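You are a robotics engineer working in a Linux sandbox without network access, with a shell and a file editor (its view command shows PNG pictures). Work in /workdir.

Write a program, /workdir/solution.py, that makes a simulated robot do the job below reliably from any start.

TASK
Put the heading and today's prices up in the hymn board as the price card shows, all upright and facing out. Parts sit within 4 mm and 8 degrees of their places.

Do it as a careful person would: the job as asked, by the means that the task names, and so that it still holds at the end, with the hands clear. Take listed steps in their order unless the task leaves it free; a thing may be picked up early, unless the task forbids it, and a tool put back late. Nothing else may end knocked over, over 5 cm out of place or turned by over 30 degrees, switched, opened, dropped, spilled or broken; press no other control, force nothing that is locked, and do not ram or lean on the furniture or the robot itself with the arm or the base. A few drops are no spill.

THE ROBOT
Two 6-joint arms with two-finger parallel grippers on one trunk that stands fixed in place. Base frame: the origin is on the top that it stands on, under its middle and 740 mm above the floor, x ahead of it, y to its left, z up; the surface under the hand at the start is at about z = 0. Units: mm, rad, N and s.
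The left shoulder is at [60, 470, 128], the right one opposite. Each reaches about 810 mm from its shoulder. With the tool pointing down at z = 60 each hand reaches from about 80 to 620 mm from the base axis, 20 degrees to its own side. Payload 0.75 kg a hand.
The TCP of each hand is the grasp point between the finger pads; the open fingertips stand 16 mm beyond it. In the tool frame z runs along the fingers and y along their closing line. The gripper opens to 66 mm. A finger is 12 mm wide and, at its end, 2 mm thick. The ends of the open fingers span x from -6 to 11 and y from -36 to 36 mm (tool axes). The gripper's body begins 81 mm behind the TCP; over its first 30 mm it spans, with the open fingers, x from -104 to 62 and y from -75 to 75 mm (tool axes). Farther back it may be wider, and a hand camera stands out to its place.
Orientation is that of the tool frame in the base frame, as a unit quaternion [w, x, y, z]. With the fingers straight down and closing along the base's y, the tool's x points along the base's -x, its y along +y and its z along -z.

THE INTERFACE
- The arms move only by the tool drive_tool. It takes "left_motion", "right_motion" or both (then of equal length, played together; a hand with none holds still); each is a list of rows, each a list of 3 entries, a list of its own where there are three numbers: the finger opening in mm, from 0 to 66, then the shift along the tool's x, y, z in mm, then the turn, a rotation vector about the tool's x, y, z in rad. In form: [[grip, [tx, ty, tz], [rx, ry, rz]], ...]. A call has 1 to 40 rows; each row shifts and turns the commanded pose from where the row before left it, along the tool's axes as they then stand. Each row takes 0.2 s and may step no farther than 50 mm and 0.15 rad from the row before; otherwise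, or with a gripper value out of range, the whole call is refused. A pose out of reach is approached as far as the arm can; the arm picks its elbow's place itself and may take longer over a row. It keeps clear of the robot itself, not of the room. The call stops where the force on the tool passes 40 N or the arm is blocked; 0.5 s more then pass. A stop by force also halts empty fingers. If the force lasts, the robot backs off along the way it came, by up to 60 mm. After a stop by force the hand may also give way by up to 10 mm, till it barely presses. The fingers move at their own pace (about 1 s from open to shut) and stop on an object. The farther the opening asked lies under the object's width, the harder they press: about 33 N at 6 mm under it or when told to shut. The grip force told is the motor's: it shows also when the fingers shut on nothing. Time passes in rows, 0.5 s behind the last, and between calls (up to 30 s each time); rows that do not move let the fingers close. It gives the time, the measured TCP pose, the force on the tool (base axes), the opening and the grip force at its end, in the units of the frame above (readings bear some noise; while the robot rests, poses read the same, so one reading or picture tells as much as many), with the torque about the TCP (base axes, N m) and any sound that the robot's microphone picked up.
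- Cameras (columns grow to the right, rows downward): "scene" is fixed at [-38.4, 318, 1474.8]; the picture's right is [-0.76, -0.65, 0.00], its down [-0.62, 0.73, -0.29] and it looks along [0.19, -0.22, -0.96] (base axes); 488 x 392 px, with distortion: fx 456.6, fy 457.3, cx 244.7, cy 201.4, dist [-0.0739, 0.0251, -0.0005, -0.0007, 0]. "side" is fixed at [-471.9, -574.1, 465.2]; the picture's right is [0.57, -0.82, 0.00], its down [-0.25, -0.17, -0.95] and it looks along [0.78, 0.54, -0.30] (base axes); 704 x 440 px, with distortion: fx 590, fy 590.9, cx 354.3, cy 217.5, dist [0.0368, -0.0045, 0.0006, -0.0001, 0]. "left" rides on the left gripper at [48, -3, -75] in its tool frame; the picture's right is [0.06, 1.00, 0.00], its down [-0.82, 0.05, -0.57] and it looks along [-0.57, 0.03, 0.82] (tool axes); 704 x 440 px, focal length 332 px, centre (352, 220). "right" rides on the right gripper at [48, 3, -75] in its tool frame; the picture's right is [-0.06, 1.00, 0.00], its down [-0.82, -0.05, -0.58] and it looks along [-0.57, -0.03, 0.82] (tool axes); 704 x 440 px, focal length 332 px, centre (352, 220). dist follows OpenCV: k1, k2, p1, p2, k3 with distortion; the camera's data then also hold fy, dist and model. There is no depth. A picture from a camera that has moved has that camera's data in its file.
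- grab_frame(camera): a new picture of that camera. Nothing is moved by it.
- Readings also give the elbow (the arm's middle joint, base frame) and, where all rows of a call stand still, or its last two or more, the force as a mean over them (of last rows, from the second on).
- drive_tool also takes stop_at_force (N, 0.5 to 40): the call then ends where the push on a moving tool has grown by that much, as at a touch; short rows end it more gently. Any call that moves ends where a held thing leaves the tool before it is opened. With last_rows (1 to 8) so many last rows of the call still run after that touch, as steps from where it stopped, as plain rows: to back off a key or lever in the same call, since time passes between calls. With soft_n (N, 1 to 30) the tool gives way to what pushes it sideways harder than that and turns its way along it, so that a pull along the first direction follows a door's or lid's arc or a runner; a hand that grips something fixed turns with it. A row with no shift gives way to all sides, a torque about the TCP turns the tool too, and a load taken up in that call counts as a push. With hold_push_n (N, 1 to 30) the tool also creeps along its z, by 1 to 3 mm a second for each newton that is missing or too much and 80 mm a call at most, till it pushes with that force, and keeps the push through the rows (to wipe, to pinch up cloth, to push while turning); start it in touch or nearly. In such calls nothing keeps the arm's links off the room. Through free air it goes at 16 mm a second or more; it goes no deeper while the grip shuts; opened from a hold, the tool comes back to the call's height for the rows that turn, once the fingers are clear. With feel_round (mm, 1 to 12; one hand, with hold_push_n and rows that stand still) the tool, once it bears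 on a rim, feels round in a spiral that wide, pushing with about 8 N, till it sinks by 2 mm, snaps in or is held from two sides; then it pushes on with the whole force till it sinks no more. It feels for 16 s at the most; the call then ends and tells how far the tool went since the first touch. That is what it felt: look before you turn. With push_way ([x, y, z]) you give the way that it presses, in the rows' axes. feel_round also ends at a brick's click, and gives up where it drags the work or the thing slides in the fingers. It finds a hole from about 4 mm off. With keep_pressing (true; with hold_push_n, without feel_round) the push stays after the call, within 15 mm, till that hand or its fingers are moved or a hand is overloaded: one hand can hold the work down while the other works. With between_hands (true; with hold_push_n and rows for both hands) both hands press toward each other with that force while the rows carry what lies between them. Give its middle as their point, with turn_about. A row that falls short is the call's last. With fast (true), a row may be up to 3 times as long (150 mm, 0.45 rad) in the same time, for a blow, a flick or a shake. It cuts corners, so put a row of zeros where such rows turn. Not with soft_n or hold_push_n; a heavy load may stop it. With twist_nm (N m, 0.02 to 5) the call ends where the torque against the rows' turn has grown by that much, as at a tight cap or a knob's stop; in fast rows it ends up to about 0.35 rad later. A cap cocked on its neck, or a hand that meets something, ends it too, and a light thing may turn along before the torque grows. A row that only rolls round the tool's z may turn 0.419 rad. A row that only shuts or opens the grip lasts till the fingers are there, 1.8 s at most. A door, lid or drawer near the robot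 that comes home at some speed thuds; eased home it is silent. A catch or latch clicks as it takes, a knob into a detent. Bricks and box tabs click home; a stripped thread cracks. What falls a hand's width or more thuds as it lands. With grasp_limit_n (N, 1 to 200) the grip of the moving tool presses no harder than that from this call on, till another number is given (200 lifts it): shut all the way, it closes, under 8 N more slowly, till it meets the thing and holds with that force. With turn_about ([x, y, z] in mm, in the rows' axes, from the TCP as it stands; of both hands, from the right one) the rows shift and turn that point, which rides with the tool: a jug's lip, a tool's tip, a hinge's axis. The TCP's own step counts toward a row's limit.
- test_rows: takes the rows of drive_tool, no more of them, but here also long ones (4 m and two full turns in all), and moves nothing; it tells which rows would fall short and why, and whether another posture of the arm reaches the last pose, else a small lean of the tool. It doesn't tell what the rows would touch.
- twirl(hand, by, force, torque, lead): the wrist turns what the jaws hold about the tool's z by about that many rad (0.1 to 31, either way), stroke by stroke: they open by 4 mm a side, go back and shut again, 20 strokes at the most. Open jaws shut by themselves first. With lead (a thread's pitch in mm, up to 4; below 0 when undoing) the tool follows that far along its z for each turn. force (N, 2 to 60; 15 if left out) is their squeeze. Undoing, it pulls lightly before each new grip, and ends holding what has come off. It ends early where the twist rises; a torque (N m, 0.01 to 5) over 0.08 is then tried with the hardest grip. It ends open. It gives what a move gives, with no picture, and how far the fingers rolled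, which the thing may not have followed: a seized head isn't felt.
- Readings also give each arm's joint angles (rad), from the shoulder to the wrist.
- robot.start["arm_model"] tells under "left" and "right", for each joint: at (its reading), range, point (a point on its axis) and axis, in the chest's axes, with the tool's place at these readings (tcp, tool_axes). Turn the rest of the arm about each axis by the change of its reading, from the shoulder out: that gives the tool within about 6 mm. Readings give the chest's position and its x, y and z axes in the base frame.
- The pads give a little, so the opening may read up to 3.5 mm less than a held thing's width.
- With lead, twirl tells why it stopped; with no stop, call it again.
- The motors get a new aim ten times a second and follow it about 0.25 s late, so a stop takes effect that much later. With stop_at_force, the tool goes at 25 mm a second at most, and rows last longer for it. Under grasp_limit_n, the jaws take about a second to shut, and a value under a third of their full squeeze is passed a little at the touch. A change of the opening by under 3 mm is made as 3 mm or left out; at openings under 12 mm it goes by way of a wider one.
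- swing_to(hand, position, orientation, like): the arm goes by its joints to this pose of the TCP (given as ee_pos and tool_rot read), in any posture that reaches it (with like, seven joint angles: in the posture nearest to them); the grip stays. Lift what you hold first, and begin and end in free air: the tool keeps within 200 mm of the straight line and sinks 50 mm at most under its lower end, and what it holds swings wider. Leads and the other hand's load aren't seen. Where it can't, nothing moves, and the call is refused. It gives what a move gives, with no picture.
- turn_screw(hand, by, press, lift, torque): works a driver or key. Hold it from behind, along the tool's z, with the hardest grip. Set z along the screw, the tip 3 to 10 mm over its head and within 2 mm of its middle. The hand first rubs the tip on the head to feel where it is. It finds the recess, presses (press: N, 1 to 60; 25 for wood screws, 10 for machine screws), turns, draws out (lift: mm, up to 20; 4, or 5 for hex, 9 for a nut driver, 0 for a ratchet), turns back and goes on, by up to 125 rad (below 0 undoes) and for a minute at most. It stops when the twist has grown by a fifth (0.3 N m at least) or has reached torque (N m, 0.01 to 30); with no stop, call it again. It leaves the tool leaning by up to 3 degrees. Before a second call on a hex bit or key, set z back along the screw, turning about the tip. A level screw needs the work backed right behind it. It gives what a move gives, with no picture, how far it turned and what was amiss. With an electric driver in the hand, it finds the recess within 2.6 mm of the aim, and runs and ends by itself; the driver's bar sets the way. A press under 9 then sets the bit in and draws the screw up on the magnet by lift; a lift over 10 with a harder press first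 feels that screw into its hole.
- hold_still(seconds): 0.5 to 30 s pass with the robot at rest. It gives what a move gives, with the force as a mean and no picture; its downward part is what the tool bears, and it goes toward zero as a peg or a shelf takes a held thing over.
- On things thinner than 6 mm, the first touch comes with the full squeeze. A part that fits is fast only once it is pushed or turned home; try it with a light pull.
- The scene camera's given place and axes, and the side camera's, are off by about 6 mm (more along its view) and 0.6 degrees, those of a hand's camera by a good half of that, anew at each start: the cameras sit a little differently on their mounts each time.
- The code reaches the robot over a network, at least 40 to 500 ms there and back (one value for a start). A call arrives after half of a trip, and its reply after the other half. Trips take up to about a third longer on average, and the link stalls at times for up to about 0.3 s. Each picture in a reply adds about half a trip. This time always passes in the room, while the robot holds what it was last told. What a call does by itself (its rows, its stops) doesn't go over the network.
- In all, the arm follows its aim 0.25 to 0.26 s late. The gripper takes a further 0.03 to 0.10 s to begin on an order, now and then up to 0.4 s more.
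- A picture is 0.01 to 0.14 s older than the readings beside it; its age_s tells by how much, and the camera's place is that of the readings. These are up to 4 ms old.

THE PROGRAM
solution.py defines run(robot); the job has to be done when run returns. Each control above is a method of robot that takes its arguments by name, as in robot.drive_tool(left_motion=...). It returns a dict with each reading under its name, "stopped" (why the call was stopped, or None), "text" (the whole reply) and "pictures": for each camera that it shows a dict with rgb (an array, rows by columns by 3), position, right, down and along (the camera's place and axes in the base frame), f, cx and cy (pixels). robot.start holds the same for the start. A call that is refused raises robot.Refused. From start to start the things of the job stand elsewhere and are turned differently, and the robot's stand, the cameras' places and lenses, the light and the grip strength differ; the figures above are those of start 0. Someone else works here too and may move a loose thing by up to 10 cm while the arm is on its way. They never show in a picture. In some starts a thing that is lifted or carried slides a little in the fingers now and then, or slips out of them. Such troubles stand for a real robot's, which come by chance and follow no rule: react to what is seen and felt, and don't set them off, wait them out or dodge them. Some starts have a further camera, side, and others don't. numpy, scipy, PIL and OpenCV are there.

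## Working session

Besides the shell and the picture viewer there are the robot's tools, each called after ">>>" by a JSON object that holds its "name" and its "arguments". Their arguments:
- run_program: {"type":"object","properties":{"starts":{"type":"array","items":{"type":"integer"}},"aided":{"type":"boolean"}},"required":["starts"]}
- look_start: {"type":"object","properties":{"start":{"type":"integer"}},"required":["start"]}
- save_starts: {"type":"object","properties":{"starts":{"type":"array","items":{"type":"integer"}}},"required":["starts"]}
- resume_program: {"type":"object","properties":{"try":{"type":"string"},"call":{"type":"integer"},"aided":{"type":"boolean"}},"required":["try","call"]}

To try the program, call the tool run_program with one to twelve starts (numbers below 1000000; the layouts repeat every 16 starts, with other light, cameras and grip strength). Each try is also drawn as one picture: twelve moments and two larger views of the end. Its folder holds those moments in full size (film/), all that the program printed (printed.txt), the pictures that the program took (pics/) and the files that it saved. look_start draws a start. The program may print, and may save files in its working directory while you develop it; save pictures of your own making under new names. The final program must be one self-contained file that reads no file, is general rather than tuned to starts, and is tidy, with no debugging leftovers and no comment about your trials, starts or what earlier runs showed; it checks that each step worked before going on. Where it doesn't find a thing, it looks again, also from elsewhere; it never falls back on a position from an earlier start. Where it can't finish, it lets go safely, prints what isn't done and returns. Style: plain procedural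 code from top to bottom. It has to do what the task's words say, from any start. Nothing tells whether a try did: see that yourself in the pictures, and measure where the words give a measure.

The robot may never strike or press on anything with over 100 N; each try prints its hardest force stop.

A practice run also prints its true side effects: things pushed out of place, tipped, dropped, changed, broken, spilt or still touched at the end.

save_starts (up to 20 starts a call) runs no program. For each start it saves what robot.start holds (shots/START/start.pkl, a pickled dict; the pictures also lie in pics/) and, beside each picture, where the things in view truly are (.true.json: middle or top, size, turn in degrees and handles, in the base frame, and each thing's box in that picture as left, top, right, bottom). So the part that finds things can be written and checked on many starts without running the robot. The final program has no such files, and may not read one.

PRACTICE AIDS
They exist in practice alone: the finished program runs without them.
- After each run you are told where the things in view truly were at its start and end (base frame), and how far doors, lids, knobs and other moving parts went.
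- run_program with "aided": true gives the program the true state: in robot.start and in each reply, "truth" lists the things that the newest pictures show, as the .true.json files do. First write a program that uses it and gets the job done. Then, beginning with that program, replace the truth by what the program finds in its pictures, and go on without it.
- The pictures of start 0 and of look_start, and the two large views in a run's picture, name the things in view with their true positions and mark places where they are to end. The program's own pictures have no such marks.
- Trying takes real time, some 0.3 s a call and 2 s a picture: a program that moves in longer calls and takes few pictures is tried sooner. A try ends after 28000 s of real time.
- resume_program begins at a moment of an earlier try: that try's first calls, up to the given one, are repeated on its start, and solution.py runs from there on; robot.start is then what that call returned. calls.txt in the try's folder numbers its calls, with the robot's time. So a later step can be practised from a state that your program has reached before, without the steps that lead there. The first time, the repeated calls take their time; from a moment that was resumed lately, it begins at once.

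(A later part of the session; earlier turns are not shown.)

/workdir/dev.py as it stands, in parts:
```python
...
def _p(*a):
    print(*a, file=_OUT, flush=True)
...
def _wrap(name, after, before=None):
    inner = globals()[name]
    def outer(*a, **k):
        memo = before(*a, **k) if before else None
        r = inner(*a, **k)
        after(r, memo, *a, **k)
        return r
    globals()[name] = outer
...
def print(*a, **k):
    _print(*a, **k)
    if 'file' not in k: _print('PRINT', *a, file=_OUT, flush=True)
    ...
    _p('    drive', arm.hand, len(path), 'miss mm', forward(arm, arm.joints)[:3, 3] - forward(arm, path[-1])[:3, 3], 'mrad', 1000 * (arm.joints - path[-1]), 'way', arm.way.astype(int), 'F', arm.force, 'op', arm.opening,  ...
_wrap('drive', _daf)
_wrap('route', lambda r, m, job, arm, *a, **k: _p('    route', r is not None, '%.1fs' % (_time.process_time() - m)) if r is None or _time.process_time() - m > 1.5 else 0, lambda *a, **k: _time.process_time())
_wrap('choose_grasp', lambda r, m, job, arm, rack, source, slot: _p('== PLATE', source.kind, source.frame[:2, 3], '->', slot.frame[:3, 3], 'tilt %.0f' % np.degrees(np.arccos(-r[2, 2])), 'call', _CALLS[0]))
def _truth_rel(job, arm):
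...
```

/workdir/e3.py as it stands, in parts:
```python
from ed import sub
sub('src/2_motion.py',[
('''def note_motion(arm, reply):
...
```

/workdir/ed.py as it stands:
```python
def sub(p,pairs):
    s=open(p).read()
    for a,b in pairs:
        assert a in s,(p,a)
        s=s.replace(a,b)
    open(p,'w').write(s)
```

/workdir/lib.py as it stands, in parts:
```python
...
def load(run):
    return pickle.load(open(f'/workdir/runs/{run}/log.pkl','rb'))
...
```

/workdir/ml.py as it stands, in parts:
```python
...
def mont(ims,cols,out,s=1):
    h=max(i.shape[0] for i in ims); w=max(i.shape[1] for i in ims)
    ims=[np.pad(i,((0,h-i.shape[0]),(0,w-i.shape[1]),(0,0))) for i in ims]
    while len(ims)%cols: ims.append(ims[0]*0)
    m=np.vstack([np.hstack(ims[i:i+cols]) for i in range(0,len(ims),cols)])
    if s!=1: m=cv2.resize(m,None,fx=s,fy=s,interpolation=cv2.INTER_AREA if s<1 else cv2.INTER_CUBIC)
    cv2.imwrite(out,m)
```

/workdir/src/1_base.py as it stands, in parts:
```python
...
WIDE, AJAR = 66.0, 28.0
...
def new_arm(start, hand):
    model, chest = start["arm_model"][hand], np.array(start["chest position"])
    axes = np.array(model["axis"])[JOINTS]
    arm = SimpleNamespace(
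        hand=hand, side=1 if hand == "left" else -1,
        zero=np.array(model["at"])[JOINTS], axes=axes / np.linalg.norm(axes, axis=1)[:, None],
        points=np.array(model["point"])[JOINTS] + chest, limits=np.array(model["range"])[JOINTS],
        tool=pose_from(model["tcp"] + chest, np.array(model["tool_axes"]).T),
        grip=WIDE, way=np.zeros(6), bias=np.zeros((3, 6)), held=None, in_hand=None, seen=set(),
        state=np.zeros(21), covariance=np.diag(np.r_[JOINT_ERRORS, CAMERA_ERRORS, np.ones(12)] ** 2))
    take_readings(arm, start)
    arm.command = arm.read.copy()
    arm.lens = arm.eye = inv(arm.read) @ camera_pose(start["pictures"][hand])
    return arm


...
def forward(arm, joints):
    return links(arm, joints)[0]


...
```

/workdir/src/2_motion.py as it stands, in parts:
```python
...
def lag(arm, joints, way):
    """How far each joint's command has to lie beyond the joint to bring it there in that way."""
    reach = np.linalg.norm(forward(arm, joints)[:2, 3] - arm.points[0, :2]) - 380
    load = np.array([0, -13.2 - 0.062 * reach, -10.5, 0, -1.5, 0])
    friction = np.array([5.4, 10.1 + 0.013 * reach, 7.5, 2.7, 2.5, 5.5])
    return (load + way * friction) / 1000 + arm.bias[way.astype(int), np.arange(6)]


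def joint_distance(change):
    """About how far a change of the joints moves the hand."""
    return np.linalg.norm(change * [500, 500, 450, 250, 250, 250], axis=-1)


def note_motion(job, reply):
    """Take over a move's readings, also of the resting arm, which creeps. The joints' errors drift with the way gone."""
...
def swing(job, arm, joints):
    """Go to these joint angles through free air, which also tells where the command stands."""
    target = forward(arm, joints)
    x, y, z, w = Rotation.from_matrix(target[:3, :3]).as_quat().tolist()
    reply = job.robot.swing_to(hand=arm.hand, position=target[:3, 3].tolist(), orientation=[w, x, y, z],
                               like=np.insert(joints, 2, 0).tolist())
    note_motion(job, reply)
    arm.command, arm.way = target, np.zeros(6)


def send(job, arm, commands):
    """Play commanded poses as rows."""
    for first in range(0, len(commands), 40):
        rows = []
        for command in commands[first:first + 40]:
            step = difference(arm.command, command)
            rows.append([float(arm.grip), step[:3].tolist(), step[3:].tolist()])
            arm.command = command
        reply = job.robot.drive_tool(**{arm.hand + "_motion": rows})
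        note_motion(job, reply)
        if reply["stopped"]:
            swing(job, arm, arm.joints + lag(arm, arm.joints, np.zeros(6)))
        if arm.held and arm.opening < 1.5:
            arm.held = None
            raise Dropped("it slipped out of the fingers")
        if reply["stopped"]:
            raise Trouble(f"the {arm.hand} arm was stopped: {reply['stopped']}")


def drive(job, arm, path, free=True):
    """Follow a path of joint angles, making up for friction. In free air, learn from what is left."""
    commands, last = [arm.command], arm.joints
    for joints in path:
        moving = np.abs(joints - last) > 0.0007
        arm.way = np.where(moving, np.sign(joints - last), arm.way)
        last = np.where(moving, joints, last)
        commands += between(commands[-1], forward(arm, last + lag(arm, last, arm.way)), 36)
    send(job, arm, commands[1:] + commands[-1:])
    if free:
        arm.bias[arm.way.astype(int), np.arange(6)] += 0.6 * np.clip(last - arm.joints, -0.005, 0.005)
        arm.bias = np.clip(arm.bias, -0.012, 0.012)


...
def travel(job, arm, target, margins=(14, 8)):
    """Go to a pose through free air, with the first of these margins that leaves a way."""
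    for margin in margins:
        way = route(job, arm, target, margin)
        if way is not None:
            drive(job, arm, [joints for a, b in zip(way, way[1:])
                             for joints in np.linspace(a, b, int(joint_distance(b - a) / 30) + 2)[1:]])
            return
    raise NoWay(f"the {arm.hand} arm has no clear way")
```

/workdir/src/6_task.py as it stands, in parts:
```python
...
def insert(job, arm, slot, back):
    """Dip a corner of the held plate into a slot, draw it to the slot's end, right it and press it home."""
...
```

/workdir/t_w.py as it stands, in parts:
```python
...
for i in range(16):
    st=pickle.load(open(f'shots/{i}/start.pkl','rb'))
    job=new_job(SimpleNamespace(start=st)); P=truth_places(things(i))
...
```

```bash
cd /workdir && cat ml.py; python - <<'E'
import pickle,glob,numpy as np,cv2
from ml import mont
ims=[]
for i in list(range(32))+[38,54,70,86]:
    s=pickle.load(open(f'shots/{i}/start.pkl','rb')); p=s['pictures']['scene']
    print(i,np.round(p['position']).astype(int),round(p['f']),p['rgb'].shape[:2],list(s['pictures']),[k for k in s if 'head' in k], s['chest position'])
    if i>=16: 
        im=p['rgb'][:,:,::-1].copy(); cv2.putText(im,str(i),(5,25),0,.8,(0,255,255),2); ims.append(im)
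mont(ims,5,'v/m.png',.78)
E
```

```text
import cv2,numpy as np,pickle,sys
def mont(ims,cols,out,s=1):
    h=max(i.shape[0] for i in ims); w=max(i.shape[1] for i in ims)
    ims=[np.pad(i,((0,h-i.shape[0]),(0,w-i.shape[1]),(0,0))) for i in ims]
    while len(ims)%cols: ims.append(ims[0]*0)
    m=np.vstack([np.hstack(ims[i:i+cols]) for i in range(0,len(ims),cols)])
    if s!=1: m=cv2.resize(m,None,fx=s,fy=s,interpolation=cv2.INTER_AREA if s<1 else cv2.INTER_CUBIC)
    cv2.imwrite(out,m)
0 [ -38  318 1475] 457 (392, 488) ['scene', 'right', 'left', 'side'] [] [0.0, 0.0, 127.8]
1 [-111  -58 1220] 361 (392, 488) ['scene', 'right', 'left', 'side'] [] [-0.0, 0.1, 128.0]
2 [ -72   44 1469] 493 (392, 488) ['scene', 'right', 'left', 'side'] [] [-0.0, 0.2, 128.0]
3 [ 358 -133 1499] 456 (392, 488) ['scene', 'right', 'left', 'side'] [] [0.0, -0.1, 128.0]
4 [-166  -73 1155] 432 (392, 488) ['scene', 'right', 'left', 'side'] [] [-0.0, -0.1, 128.0]
5 [ 497 -216 1561] 402 (392, 488) ['scene', 'right', 'left', 'side'] [] [0.0, 0.1, 127.9]
6 [ 194  226 1158] 373 (392, 488) ['scene', 'right', 'left', 'side'] [] [-0.3, -0.0, 128.0]
7 [-192 -130 1187] 402 (392, 488) ['scene', 'right', 'left', 'side'] [] [-0.1, -0.1, 128.1]
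8 [-194 -106 1577] 483 (392, 488) ['scene', 'right', 'left', 'side'] [] [-0.1, -0.0, 128.0]
9 [-271 -139 1496] 493 (392, 488) ['scene', 'right', 'left', 'side'] [] [-0.1, -0.0, 128.1]
10 [-133   73 1186] 372 (392, 488) ['scene', 'right', 'left', 'side'] [] [0.0, -0.1, 128.1]
11 [ -51 -123 1195] 369 (392, 488) ['scene', 'right', 'left', 'side'] [] [0.1, 0.1, 127.9]
12 [ -35  -77 1201] 361 (392, 488) ['scene', 'right', 'left', 'side'] [] [-0.1, -0.1, 128.0]
13 [ 270  -76 1181] 346 (392, 488) ['scene', 'right', 'left', 'side'] [] [0.0, -0.1, 128.0]
14 [-242 -239 1469] 493 (392, 488) ['scene', 'right', 'left', 'side'] [] [0.1, -0.0, 128.1]
15 [ 416 -164 1515] 489 (392, 488) ['scene', 'right', 'left', 'side'] [] [0.0, -0.1, 127.9]
16 [  25  478 1440] 438 (392, 488) ['scene', 'right', 'left', 'side'] [] [0.1, 0.0, 128.1]
17 [-212  198 1530] 493 (392, 488) ['scene', 'right', 'left', 'side'] [] [0.1, -0.0, 127.9]
18 [  -8  269 1094] 389 (392, 488) ['scene', 'right', 'left', 'side'] [] [0.2, -0.1, 127.9]
19 [ -17   37 1128] 426 (392, 488) ['scene', 'right', 'left', 'side'] [] [0.0, 0.0, 128.1]
20 [-171 -131 1146] 416 (392, 488) ['scene', 'right', 'left', 'side'] [] [0.0, -0.1, 128.1]
21 [ 571  -94 1199] 376 (392, 488) ['scene', 'right', 'left', 'side'] [] [-0.2, -0.2, 128.1]
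22 [-92  -2 645] 239 (392, 488) ['scene', 'right', 'left', 'side'] ['head pan, tilt'] [-0.1, 0.0, 128.1]
23 [ 291  188 1602] 385 (392, 488) ['scene', 'right', 'left', 'side'] [] [0.1, 0.0, 127.9]
24 [ 190  118 1279] 332 (392, 488) ['scene', 'right', 'left', 'side'] [] [-0.1, -0.1, 128.0]
25 [-189 -331 1485] 493 (392, 488) ['scene', 'right', 'left', 'side'] [] [0.1, -0.1, 128.0]
26 [  24  185 1207] 399 (392, 488) ['scene', 'right', 'left', 'side'] [] [-0.1, -0.0, 127.9]
27 [ 384   84 1226] 334 (392, 488) ['scene', 'right', 'left', 'side'] [] [-0.1, 0.1, 127.8]
28 [  13  -38 1173] 434 (392, 488) ['scene', 'right', 'left', 'side'] [] [0.1, 0.0, 128.1]
29 [ 481 -246 1494] 437 (392, 488) ['scene', 'right', 'left', 'side'] [] [-0.2, 0.0, 127.9]
30 [ -29   -1 1188] 420 (392, 488) ['scene', 'right', 'left', 'side'] [] [-0.1, -0.2, 128.1]
31 [  17  186 1146] 402 (392, 488) ['scene', 'right', 'left', 'side'] [] [-0.1, -0.1, 128.0]
38 [ 192  312 1497] 493 (392, 488) ['scene', 'right', 'left', 'side'] [] [-0.0, -0.0, 127.9]
54 [-161  378 1419] 493 (392, 488) ['scene', 'right', 'left', 'side'] [] [0.0, 0.1, 128.1]
70 [-95   7 642] 207 (392, 488) ['scene', 'right', 'left', 'side'] ['head pan, tilt'] [0.1, 0.0, 128.1]
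86 [-94  -3 643] 203 (392, 488) ['scene', 'right', 'left', 'side'] ['head pan, tilt'] [-0.1, -0.2, 128.0]
```

View /workdir/v/m.png

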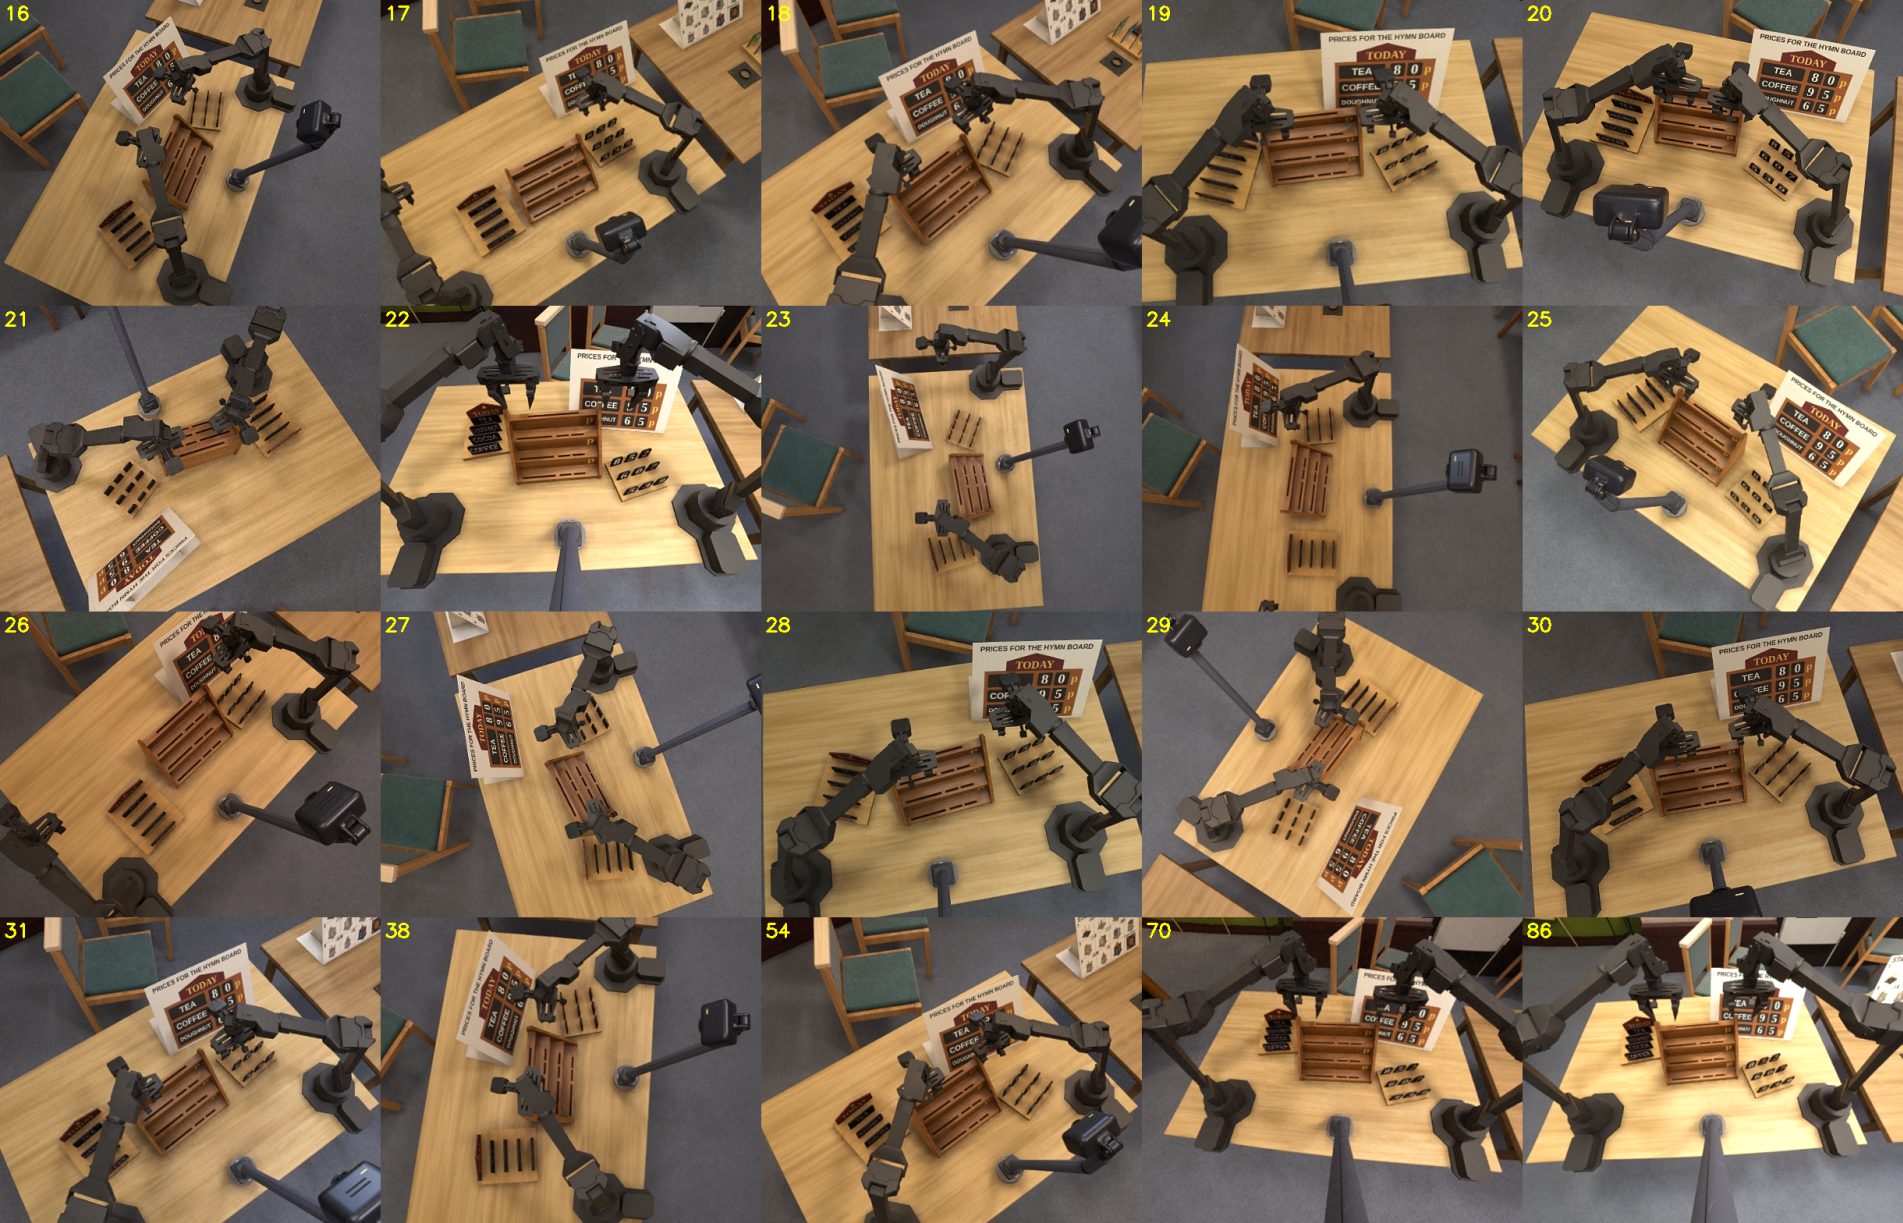

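```bash
cd /workdir && awk '/== PLATE/{n++} n==6' runs/014_start16/dev.txt | cut -c1-210 | head -75
```

```text
== PLATE tile [0. 0.] -> [ 77.  25. 116.] tilt 0 call 196
    drive right 26 miss mm [0.9 2.1 0.5] mrad [ 4.5  1.2 -2.9 -2.5 -6.2  6.6] way [-1 -1  1 -1 -1 -1] F [3.7 5.2 0.8] op 65.9 call 197
  track#67 right number rack 0 True share 0.84 n 130 sur 1.0 at [ -1.7   0.8 120.5] jump [ 0.1 -0.6  0. ] [ 0.1 -0.1  0.4]
    drive right 3 miss mm [1.4 1.2 0.3] mrad [ 1.9  2.6 -3.7 -3.9 -3.6  2.3] way [-1  1  1  1 -1  1] F [-0.6  1.4  1.3] op 27.8 call 200
    drive right 4 miss mm [0.9 0.3 0.7] mrad [ 1.4 -2.  -0.6 -5.  -2.3  5.1] way [-1  1  1  1 -1 -1] F [0.  1.1 3. ] op 27.8 call 201
  track#68 right number rack 0 True share 0.91 n 111 sur 0.9 at [ 0.2  1.  58.5] jump [ 0.2  0.  -0.2] [ 0.   0.  -0.1]
    drive right 9 miss mm [0.8 1.9 0.4] mrad [ 0.8  2.1 -3.4  3.3 -4.4  7.3] way [-1 -1 -1  1  1  1] F [ 0.6  0.  -3.2] op 4.8 call 205
    drive left 4 miss mm [-0.2 -0.3  0.2] mrad [-1.  -4.4  3.8  2.6 -8.4  0.1] way [-1  1 -1  1 -1 -1] F [ 1.3  7.1 -3.4] op 65.9 call 207
  track#69 left hymn board 0 True share 1.00 n 622 sur 0.4 at [  -3.8 -140.6  283.7] jump [-0.  -0.2 -0. ] [-0.  0. -0.]
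    drive right 26 miss mm [1.1 1.9 1.5] mrad [ -0.9  11.  -22.9   1.3  11.5  -2.9] way [ 1  1 -1 -1  1  1] F [-4.  -9.6 -3.9] op 4.8 call 209
  track#70 right hymn board 0 True share 1.00 n 366 sur 1.2 at [ 75.3  18.5 215.7] jump [0.3 0.4 0. ] [-0.1 -0.  -0.3]
    HELD number zero tile true-est [ 0.7 -0.4 -0.8] yaw 1 tilt 0
  track#71 left hymn board 0 True share 1.00 n 556 sur 0.6 at [  -2.8 -140.4  284.4] jump [-0.   0.   0.2] [-0. -0.  0.]
  plate#72 True share 1.00 n 27 [-0.1 -0.4] -0.3 number zero tile true-est [ 0.8 -0.4 -0.4] tilt 0/0.3
    drive right 5 miss mm [1.6 0.8 1.8] mrad [ -3.7   3.4 -10.4   3.9   4.8  -1.8] way [-1 -1  1  1 -1 -1] F [4.2 8.8 2.7] op 4.8 call 212
  track#73 right hymn board 0 True share 0.99 n 306 sur 0.6 at [ 80.7  26.5 199.3] jump [-0.1 -0.1  0.2] [ 0.1 -0.   0. ]
    HELD number zero tile true-est [ 1.  -0.4 -0.4] yaw 1 tilt 10
    drive right 2 miss mm [0.9 1.6 4.6] mrad [  0.1   1.1 -16.2  -0.7   7.9  -6.4] way [ 1 -1  1 -1 -1 -1] F [4.3 6.6 0.8] op 4.8 call 214
    drive right 1 miss mm [0.9 2.5 3. ] mrad [  2.7   1.6 -11.4  -4.8  -1.2   1.7] way [ 1 -1  1 -1 -1  1] F [4.4 9.3 2. ] op 4.8 call 215
    drive right 1 miss mm [1.  1.9 2.2] mrad [ 0.9  0.8 -7.5 -2.1 -2.9  2.1] way [-1 -1  1  1  1 -1] F [3.1 6.9 1.1] op 4.8 call 216
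    drive right 1 miss mm [1.  1.8 2.3] mrad [ 0.8  0.5 -7.3 -2.1 -2.7  2. ] way [-1 -1  1  1  1 -1] F [2.6 7.1 0.7] op 4.8 call 217
    drive right 1 miss mm [1.2 0.6 2.3] mrad [-4.2 -0.2 -6.3  6.5  1.5 -3.8] way [-1 -1  1  1  1 -1] F [ 2.9  5.6 -0.3] op 4.8 call 218
    drive right 1 miss mm [1.2 0.6 2.4] mrad [-4.2 -0.2 -6.6  6.6  1.9 -3.7] way [ 1 -1  1 -1 -1  1] F [3.2 3.5 0.1] op 4.8 call 219
    drive right 7 miss mm [0.2 3.2 1.3] mrad [ 2.   3.1 -7.5  2.  -6.3  1.6] way [ 1  1  1 -1 -1  1] F [0.9 1.7 2.3] op 4.8 call 220
   NOTE corner [-8.8  0.4 -5.9] [-8.1  0.4  1.9] F [-1.7  0.9  2.3]
    drive right 6 miss mm [0.1 3.4 1.5] mrad [  2.7   5.4 -11.7   1.4  -1.6  -3.2] way [-1 -1  1 -1 -1 -1] F [2.4 8.1 0. ] op 4.8 call 221
   NOTE end [-1.9  0.3 -5.7] [-1.2  0.1  1.9] F [-8.1  2.4  0. ]
    drive right 23 miss mm [-0.1  3.9  7.4] mrad [  1.   -1.1 -22.1   6.3   3.7   0.1] way [ 1  1 -1 -1  1  1] F [-3.5 -8.4 -0.1] op 4.8 call 222
   NOTE upright [-3.   0.1 -1.2] [-3.   0.  -0.4] F [ 8.4 -3.5 -0.1]
    drive right 9 miss mm [ 0.1  2.8 16.7] mrad [  0.3 -19.  -23.6   4.6   6.6   1.9] way [ 1  1  1 -1 -1  1] F [ 1.1  2.2 17.2] op 4.8 call 223
   NOTE down [-4.6  0.7 -1.6] [-4.5  0.7 -0.1] F [-2.2  1.1 17.2]
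    drive right 5 miss mm [ 0.   3.  13.6] mrad [  1.1 -16.  -18.4   3.6   1.1  -2.9] way [ 1  1  1 -1  1 -1] F [-0.2 -0.8 12.4] op 4.8 call 224
  track#74 left hymn board 0 True share 1.00 n 502 sur 0.5 at [  -1.9 -139.7  284.5] jump [-0.1  0.1  0.2] [-0. -0.  0.]
  plate#75 True share 1.00 n 27 [-0.2 -0. ] -0.5 number zero tile true-est [ 0.7 -0.2 -0.5] tilt 2/1.4
    drive right 9 miss mm [0.9 2.  3.5] mrad [  0.9   6.6 -22.1  -1.8   9.9  -5.8] way [ 1  1 -1 -1  1 -1] F [-4.3 -9.8 -4.6] op 4.8 call 226
    drive right 1 miss mm [0.1 2.4 3.1] mrad [  1.4   5.6 -19.2   1.4   6.4  -1.3] way [ 1 -1 -1  1  1  1] F [ 0.1 -0.8 -3.8] op 4.8 call 227
  track#76 right hymn board 0 True share 1.00 n 360 sur 0.7 at [ 75.2  17.  217.8] jump [ 0.1 -0.   0.2] [-0.1  0.  -0. ]
    HELD number zero tile true-est [ 0.5 -0.  -0.5] yaw 1 tilt 1
  track#77 left hymn board 0 True share 1.00 n 563 sur 0.2 at [  -1.8 -139.7  284.4] jump [-0. -0. -0.] [-0.  0.  0.]
  plate#78 True share 1.00 n 26 [0.1 0.1] 0.0 number zero tile true-est [ 0.4 -0.   0.3] tilt 1/0.4
    drive right 5 miss mm [2.  1.  3.3] mrad [ -2.8   0.8 -10.9   0.    2.   -0.2] way [-1 -1  1  1 -1 -1] F [4.7 9.4 3.1] op 4.8 call 230
  track#79 right hymn board 0 True share 0.99 n 303 sur 1.0 at [ 80.6  27.  200.1] jump [-0.2 -0.1 -0.3] [ 0.1 -0.1  0.1]
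    HELD number zero tile true-est [ 0.4 -0.1 -0.4] yaw 1 tilt 11
    drive right 2 miss mm [1.9 2.1 4.8] mrad [ -0.1   0.8 -15.8  -3.2   2.7   1.2] way [ 1 -1  1  1 -1 -1] F [5.1 7.4 3.1] op 4.8 call 232
    drive right 1 miss mm [1.8 2.1 4.8] mrad [  0.1   0.6 -15.6  -3.2   2.6   1.4] way [ 1 -1  1  1 -1 -1] F [3.9 6.7 1.5] op 4.8 call 233
    drive right 1 miss mm [1.7 2.  4.8] mrad [ -1.    1.3 -16.5  -0.4   4.6  -1.3] way [ 1 -1  1  1 -1 -1] F [4.2 6.8 1.1] op 4.8 call 234
    drive right 1 miss mm [0.1 3.  4.5] mrad [ -0.9  -0.4 -11.9   9.4  -1.4  -1.7] way [ 1 -1  1  1 -1  1] F [4.9 7.3 2.5] op 4.8 call 235
    drive right 1 miss mm [1. 2. 4.] mrad [ -0.4  -0.3 -11.4   1.5   0.4  -1.5] way [ 1 -1  1 -1  1  1] F [4.2 6.8 1.1] op 4.8 call 236
    drive right 1 miss mm [0.9 1.9 4. ] mrad [ -0.3  -0.8 -10.6   1.5   0.1  -1.4] way [ 1 -1  1 -1  1  1] F [4.1 8.  0.7] op 4.8 call 237
    drive right 8 miss mm [1.5 3.2 7.1] mrad [  0.9  -4.6 -13.8  -1.5  -4.3  -4.5] way [ 1  1  1 -1 -1 -1] F [-2.1 -3.5  2.6] op 4.8 call 238
   NOTE corner [-9.3  2.3 -0.2] [-8.5  2.   7.9] F [ 3.5 -2.1  2.6]
    drive right 7 miss mm [0.3 4.3 6.8] mrad [  1.5  -2.8 -14.9   5.8  -4.5  -8.4] way [-1 -1  1  1 -1 -1] F [3.  9.5 2.3] op 4.8 call 239
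   NOTE end [-3.5  0.8 -0.6] [-2.7  0.3  7.6] F [-9.5  3.   2.3]
    drive right 25 miss mm [1.6 4.  8.3] mrad [  2.9  -0.4 -26.3  -6.    4.3   0. ] way [ 1  1 -1 -1  1  1] F [-3.1 -7.7  0.4] op 4.8 call 240
   NOTE upright [-2.9  2.5 -0.2] [-2.9  2.4  0.6] F [ 7.7 -3.1  0.4]
    drive right 9 miss mm [ 2.2  4.2 17.1] mrad [ -0.4 -14.7 -31.5  -0.1   4.7   3.5] way [-1  1  1  1 -1  1] F [-1.8 -2.4 11.9] op 4.8 call 241
   NOTE down [-6.1  3.1 -1.2] [-6.1  3.2  0.4] F [ 2.4 -1.8 11.9]
    drive right 5 miss mm [ 2.6  4.3 14.1] mrad [ -3.8  -8.2 -32.2   6.9   5.2  -5.6] way [-1  1  1  1  1 -1] F [ 1.8  5.5 14. ] op 4.8 call 242
  track#80 left hymn board 0 True share 1.00 n 505 sur 0.3 at [  -1.5 -139.4  283.9] jump [ 0.  -0.1  0.2] [-0. -0. -0.]
  plate#81 True share 1.00 n 26 [ 0.6 -0. ] -1.2 number zero tile true-est [0.2 0.2 0.1] tilt 1/0.9
    drive right 9 miss mm [1.9 1.9 3.6] mrad [ -3.2   6.2 -21.5   3.8   7.6   3.4] way [-1  1 -1  1  1  1] F [-4.9 -7.8 -3. ] op 4.8 call 244
    drive right 1 miss mm [1.1 1.2 2.2] mrad [ -1.8   7.5 -19.2   2.2  10.9  -1.1] way [ 1 -1  1 -1  1  1] F [ 0.6  2.1 -1.4] op 4.8 call 245
  track#82 right hymn board 0 True share 1.00 n 362 sur 0.7 at [ 76.1  18.  216.8] jump [ 0.3 -0.1  0.2] [-0.  0.  0.]
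    HELD number zero tile true-est [1.  0.1 0.4] yaw 1 tilt 1
  track#83 left hymn board 0 True share 1.00 n 562 sur 0.5 at [  -1.5 -139.4  283.8] jump [-0.1  0.  -0.1] [-0.  0.  0.]
  plate#84 True share 1.00 n 25 [-0.2  0.2] -0.2 number zero tile true-est [1.2 0.1 0.2] tilt 1/0.1
    drive right 5 miss mm [1.7 2.7 4. ] mrad [  0.4   2.5 -15.3  -1.8  -0.    1.1] way [-1 -1  1  1 -1 -1] F [3.5 9.6 1.7] op 4.8 call 248
  track#85 right hymn board 0 True share 1.00 n 292 sur 0.6 at [ 78.8  28.1 200.9] jump [-0.1  0.2 -0.1] [-0.  0. -0.]
    HELD number zero tile true-est [ 0.2 -0.2 -0.3] yaw 1 tilt 10
    drive right 2 miss mm [1.6 2.3 4.4] mrad [ -0.1   0.5 -13.7  -1.2   0.4   2.5] way [-1 -1  1  1 -1 -1] F [4.5 8.7 2.6] op 4.8 call 250
    drive right 1 miss mm [1.1 2.6 4.6] mrad [ -1.2   1.6 -15.6   4.5   2.8  -7.9] way [-1 -1  1  1 -1 -1] F [3.6 7.7 2.3] op 4.8 call 251
    drive right 1 miss mm [2.1 2.  4.1] mrad [ -1.8   1.7 -14.7  -0.    2.2  -0.7] way [ 1 -1  1 -1 -1  1] F [3.1 5.2 0.7] op 4.8 call 252
    drive right 1 miss mm [1.4 2.  4.2] mrad [ -0.3   0.6 -13.3  -0.6   1.9   2.3] way [ 1 -1  1 -1 -1  1] F [ 2.8  3.6 -0.3] op 4.8 call 253
    drive right 1 miss mm [1.  2.1 4.3] mrad [  1.    0.9 -14.4  -1.9   3.6  -4.7] way [ 1 -1  1 -1 -1 -1] F [2.9 5.  1.3] op 4.8 call 254
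    drive right 1 miss mm [1.1 1.9 4.5] mrad [  0.2  -0.3 -13.   -0.8   2.4   2.8] way [-1 -1  1  1 -1  1] F [ 1.7  4.5 -0.4] op 4.8 call 255
```

```bash
cd /workdir && python - <<'E'
from lib import *
L=load('014_start16')
for k in (15,18,26,29,37,40,48,51,59,62,70,73,76,79,85,97,100):
    l=L[k]; a=l['before']['arms'][l['arm']]
    print(k,a.hand,l['joints'],'bias+',1000*a.bias[1],'bias-',1000*a.bias[-1])
print(a.limits.T)
E
grep -h "drive right" runs/014_start16/dev.txt | awk -F'mrad|way|F' '{print $2 $3 $5}' | tr -d '[]' | awk '{printf "%s/%s ", $3, $9} END{print ""}' | fold -w 200
```

```text
15 right [ 1.37  0.54  1.19  0.02  1.39 -0.2 ] bias+ [-0.78 -1.79  0.19 -2.18  0.88 -2.4 ] bias- [ 2.79  4.26  0.42 -1.36  5.34  3.29]
18 right [ 1.33  0.43  1.44  0.06  1.08 -0.25] bias+ [-0.78 -1.79  0.69 -0.78  0.88 -2.4 ] bias- [ 0.91  1.56  0.42 -1.36  2.63  0.29]
26 right [ 1.34  0.35  1.48  0.03  1.27 -0.23] bias+ [-0.57 -4.59  8.44 -2.44 -1.92 -0.82] bias- [ 0.75 -6.92  4.15  1.43  0.3  -0.53]
29 right [ 1.31  0.26  1.69  0.06  1.   -0.29] bias+ [-0.57 -4.59  5.44 -0.66 -1.92 -0.82] bias- [-0.37 -3.92  4.15  1.43  3.3  -1.35]
37 right [ 1.26  0.51  1.05  0.04  1.47 -0.31] bias+ [ -2.88 -12.    11.56   4.17  -4.92  -3.6 ] bias- [-8.52 -9.05 11.52  5.28 -2.87 -7.37]
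40 right [ 1.21  0.39  1.33  0.11  1.15 -0.38] bias+ [ -2.88 -12.    12.     1.57  -4.92  -3.6 ] bias- [-5.52 -7.55 11.52  5.28 -4.78 -4.37]
48 right [ 1.23  0.38  1.27  0.02  1.46 -0.35] bias+ [ -2.02 -11.64  11.79   2.83  -8.41  -6.08] bias- [ -3.1  -10.83  12.     5.23  -3.8    1.85]
51 right [ 1.19  0.27  1.5   0.09  1.2  -0.4 ] bias+ [ -2.02 -11.64  12.    -0.17  -8.41  -6.08] bias- [-0.1  -9.18 12.    5.23 -5.1   4.85]
59 right [ 1.14  0.46  0.99  0.13  1.43 -0.42] bias+ [ -2.78 -10.52  12.     2.14  -8.01  -3.11] bias- [ -2.72 -11.73  12.     1.73  -3.51   1.2 ]
62 right [ 1.09  0.32  1.29  0.23  1.1  -0.52] bias+ [ -2.78 -10.52  12.     5.14  -8.01  -3.11] bias- [-2.88 -9.83 12.    1.73 -6.24 -1.8 ]
70 right [ 1.14  0.47  0.95  0.02  1.69 -0.43] bias+ [ -1.7  -12.    12.     6.31 -11.5   -0.98] bias- [ -4.31 -11.35  12.     4.7   -1.98  -4.56]
73 right [ 1.08  0.32  1.25  0.11  1.38 -0.49] bias+ [ -1.7  -12.    12.     3.97 -11.5   -0.98] bias- [ -2.11 -12.    12.     4.7   -4.84  -3.47]
76 right [ 1.14  0.45  0.98  0.03  1.66 -0.44] bias+ [ -1.65 -12.    12.     2.63 -12.     1.03] bias- [ -0.63 -12.    12.     4.57  -8.24  -0.68]
79 right [ 1.08  0.31  1.26  0.11  1.36 -0.5 ] bias+ [ -1.65 -12.    12.     2.61 -12.     1.03] bias- [  1.02 -12.    12.     4.57  -9.45  -0.55]
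85 right [ 1.08  0.3   1.28  0.12  1.32 -0.5 ] bias+ [  0.75 -12.    12.     4.81 -12.     4.46] bias- [  0.8  -12.    12.     1.43 -11.15  -1.91]
97 right [ 1.12  0.38  1.09  0.06  1.55 -0.45] bias+ [  0.46 -12.    12.     2.27 -12.     2.3 ] bias- [  0.89 -12.    12.     1.96 -12.    -2.32]
100 right [ 1.07  0.25  1.36  0.15  1.24 -0.53] bias+ [  0.46 -12.    12.     5.27 -12.     2.3 ] bias- [ -1.65 -11.93  12.     1.96 -12.    -3.93]
[[-3.05 -1.82  0.03 -3.05 -1.83 -3.05]
 [ 3.05  1.22  3.11  3.05  2.2   3.05]]
-0.4/1 -4.4/-1 6.5/1 -8.5/1 2.9/-1 3./-1 -8.1/-1 -2.5/1 2.2/1 1.4/1 2.3/-1 -3.3/1 2.4/1 3.5/-1 0.5/-1 -0.8/1 3.7/1 0.9/-1 -7.6/1 -11.3/1 -4./-1 -8.7/1 -4./1 -8.2/-1 -6.7/1 -9.1/1 -9.4/1 -2.5/1 0.8/1 -
2.8/-1 -2.1/-1 7./1 -3.7/1 2.3/1 -2.3/-1 2./1 2.5/1 -11.3/-1 -10.1/1 -4.8/1 -14./-1 -4./1 -0.7/1 -4./1 -0.4/-1 -16.7/-1 -3.3/1 -9.3/1 -8.6/1 -4.5/1 -2.8/1 -7.8/1 -3.2/1 -8.8/-1 -5.8/1 -4.4/-1 -10.2/-1
 -0.7/1 1.4/1 -1./1 -0./-1 -5./-1 -0.6/1 -1./1 4.3/1 0./-1 -4.9/1 -5.5/1 -5.1/-1 -5.7/1 -5.2/-1 -5.4/-1 -2.2/1 -5.5/1 -0.1/1 -0.6/-1 -10.2/-1 -8.3/1 -5.2/1 -3.4/1 -5.3/1 -2.2/1 -0.9/1 -4.7/1 -6.4/1 -1
.2/1 -11.3/-1 -14.7/1 -11.3/1 -6.7/-1 -2.9/1 -3.7/1 -0.6/1 -3.4/-1 -22.9/-1 -10.4/1 -16.2/1 -11.4/1 -7.5/1 -7.3/1 -6.3/1 -6.6/1 -7.5/1 -11.7/1 -22.1/-1 -23.6/1 -18.4/1 -22.1/-1 -19.2/-1 -10.9/1 -15.8/
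1 -15.6/1 -16.5/1 -11.9/1 -11.4/1 -10.6/1 -13.8/1 -14.9/1 -26.3/-1 -31.5/1 -32.2/1 -21.5/-1 -19.2/1 -15.3/1 -13.7/1 -15.6/1 -14.7/1 -13.3/1 -14.4/1 -13./1 -21.2/1 -17.2/1 -17.4/-1 -27.8/1 -16.9/1 -27.
7/-1 -22.2/1 -16.2/1 -13.5/1 -5.3/1 -4.7/1 -5.3/1 -4.2/1 -5.6/1 -13.2/1 -3.5/1 -15.7/-1 -30.2/1 -19.6/1 -9.7/-1 -12./1 -14.4/-1 -18.3/-1 -13.1/1 -5.8/1 -2.6/1 -3.7/1 -5.6/1 -2.6/1 -3.2/1 -21.1/1 -10.4
/1 -7.5/-1 -9./1 -0.4/1 -5.3/-1 -9.3/1 -5./-1 -5.6/1 -1.5/-1 -9./-1 -5.6/1 
```

```bash
cd /workdir && python - <<'E'
from lib import *
np.set_printoptions(precision=0)
for run in ('014_start15','014_start16','014_start17','014_start20','013_start14','013_start3'):
    L=load(run); print(run); last=None
    for k,l in enumerate(L):
        if l['thing'] in (1,2):
            a=l['before']['arms'][l['arm']]
            if a.grip==AJAR: print(' ',k,a.hand,1000*(a.bias[1]+a.bias[-1])/2,end=';')
    print()
E
```

```text
014_start15
  13 right [-0.  1. -2. -0.  5. -0.];  24 right [-3. -2.  0.  1.  5. -3.];  35 right [-5. -5.  4.  4.  2. -6.];  46 right [-1. -7.  4.  3.  2. -2.];  57 right [-3. -5.  2.  2.  2. -3.];  68 right [-5. -5.  4.  2. -1. -5.];  84 left [ 5.  1.  1.  0. -3.  2.];  95 left [ 7. -4.  3. -0. -5.  7.];  106 left [ 5. -2.  3.  1. -1.  6.];  123 left [ 6. -2.  3.  4. -4.  3.];
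014_start16
  13 right [ 1.  0.  0. -2.  3.  1.];  24 right [-0. -6.  6.  1. -1. -2.];  35 right [ -5. -11.  10.   3.  -2.  -5.];  46 right [ -3. -10.  12.   4.  -6.  -4.];  57 right [ -2. -10.  12.   3.  -4.   1.];  68 right [ -3. -11.  12.   6.  -5.  -4.];  111 left [ 1.  1. -2.  0. -0. -2.];  122 left [-0. -3. -1.  1.  1. -0.];  133 left [ 1. -6.  1.  1.  0.  5.];  144 left [-2. -8.  4.  4.  1.  3.];
014_start17
  13 right [ 2.  1.  4. -0. -0.  4.];  24 right [-2. -2.  4.  6. -4. -4.];  35 right [ 4. -2.  7. -1. -9.  3.];  46 right [ 5. -1.  8.  3. -8.  7.];  57 right [  6.  -4.  10.   2. -12.   7.];  68 right [ 4. -5. 11.  1. -8.  7.];  84 left [-1. -2. -1. -1.  1. -0.];  95 left [-1. -0.  0.  1.  1. -1.];  106 left [-1. -4.  1. -0.  3. -0.];  117 left [-1. -1. -3.  1.  8.  1.];
014_start20
  13 right [-1.  1. -1.  0.  3.  1.];  24 right [ 2.  2. -4.  1.  5.  0.];  35 right [ 1.  4. -3.  1.  3.  2.];  46 right [-6.  6. -5.  2.  4. -7.];  57 right [-4.  7. -3.  3.  1. -8.];  68 right [ -7.   7. -10.   6.  10.  -8.];  84 left [ 1. -5.  3.  1.  4.  1.];  95 left [-2. -6.  3. -1.  0.  1.];  106 left [-4. -4.  2.  3.  1. -3.];  118 left [-1.  1. -1.  3.  2. -0.];
013_start14
  13 right [-4. -2.  0. -0.  4. -2.];  24 right [-1. -1. -0.  0.  2. -2.];  42 right [ 6. -6.  3. -2.  2.  6.];  53 right [ 6.  1.  1. -1.  1.  9.];  64 right [-1. -5.  4.  1. -3.  3.];  75 right [-2. -4.  2.  3. -2.  4.];  97 left [-1.  0. -3. -1.  3. -2.];  108 left [-3. -0. -8.  1.  8. -5.];  119 left [ 4.  2. -8. -2.  7.  3.];  130 left [  4.   5. -11.  -0.   7.   2.];
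013_start3
  13 right [-1.  2.  1. -1. -0.  0.];  24 right [ 2. -1. -0. -2.  2.  0.];  35 right [ 3. -5. -0. -1.  6.  3.];  46 right [ 1. -7.  3.  1.  8. -0.];  63 right [ 2. -5.  4.  0.  3.  2.];  74 right [ 2. -4.  4. -0.  1. -0.];  96 left [ 0. -2.  2.  0. -2. -1.];  107 left [-2. -6.  3.  1.  4. -1.];  118 left [-2. -3.  1.  4.  3. -5.];  130 left [-3. -0. -3.  5.  7. -5.];
```

```bash
cd /workdir && python - <<'E'
from ed import sub
sub('src/2_motion.py',[
('''    """Go to these joint angles through free air, which also tells where the command stands."""
    target = forward(arm, joints)
    x, y, z, w = Rotation.from_matrix(target[:3, :3]).as_quat().tolist()
    reply = job.robot.swing_to(hand=arm.hand, position=target[:3, 3].tolist(), orientation=[w, x, y, z],
                               like=np.insert(joints, 2, 0).tolist())
    note_motion(job, reply)
    arm.command, arm.way = target, np.zeros(6)
''','''    """Go to nearby joint angles by an absolute command, as the sum of the rows drifts."""
    joints = joints + lag(arm, joints, arm.way)
    arm.command = forward(arm, joints)
    x, y, z, w = Rotation.from_matrix(arm.command[:3, :3]).as_quat().tolist()
    note_motion(job, job.robot.swing_to(hand=arm.hand, position=arm.command[:3, 3].tolist(), orientation=[w, x, y, z],
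                                        like=np.insert(joints, 2, 0).tolist()))
'''),
('''            swing(job, arm, arm.joints + lag(arm, arm.joints, np.zeros(6)))
''','''            arm.way = np.zeros(6)
            swing(job, arm, arm.joints)
'''),
('np.clip(arm.bias, -0.012, 0.012)','np.clip(arm.bias, -0.02, 0.02)'),
('''int(joint_distance(b - a) / 30) + 2)[1:]])
            return
''','''int(joint_distance(b - a) / 30) + 2)[1:]], False)
            return swing(job, arm, way[-1])
'''),
])
s=open('dev.py').read()
s=s.replace("_wrap('drive', _daf)\n","_wrap('drive', _daf)\n_wrap('swing', lambda r, m, job, arm, j: _p('    swing', arm.hand, 'moved', arm.read[:3, 3] - m, 'mrad', 1000 * (arm.joints - j), 'way', arm.way.astype(int)), lambda job, arm, j: arm.read[:3, 3].copy())\n")
open('dev.py','w').write(s)
E
sh mk.sh
```

```text
(no output)
```

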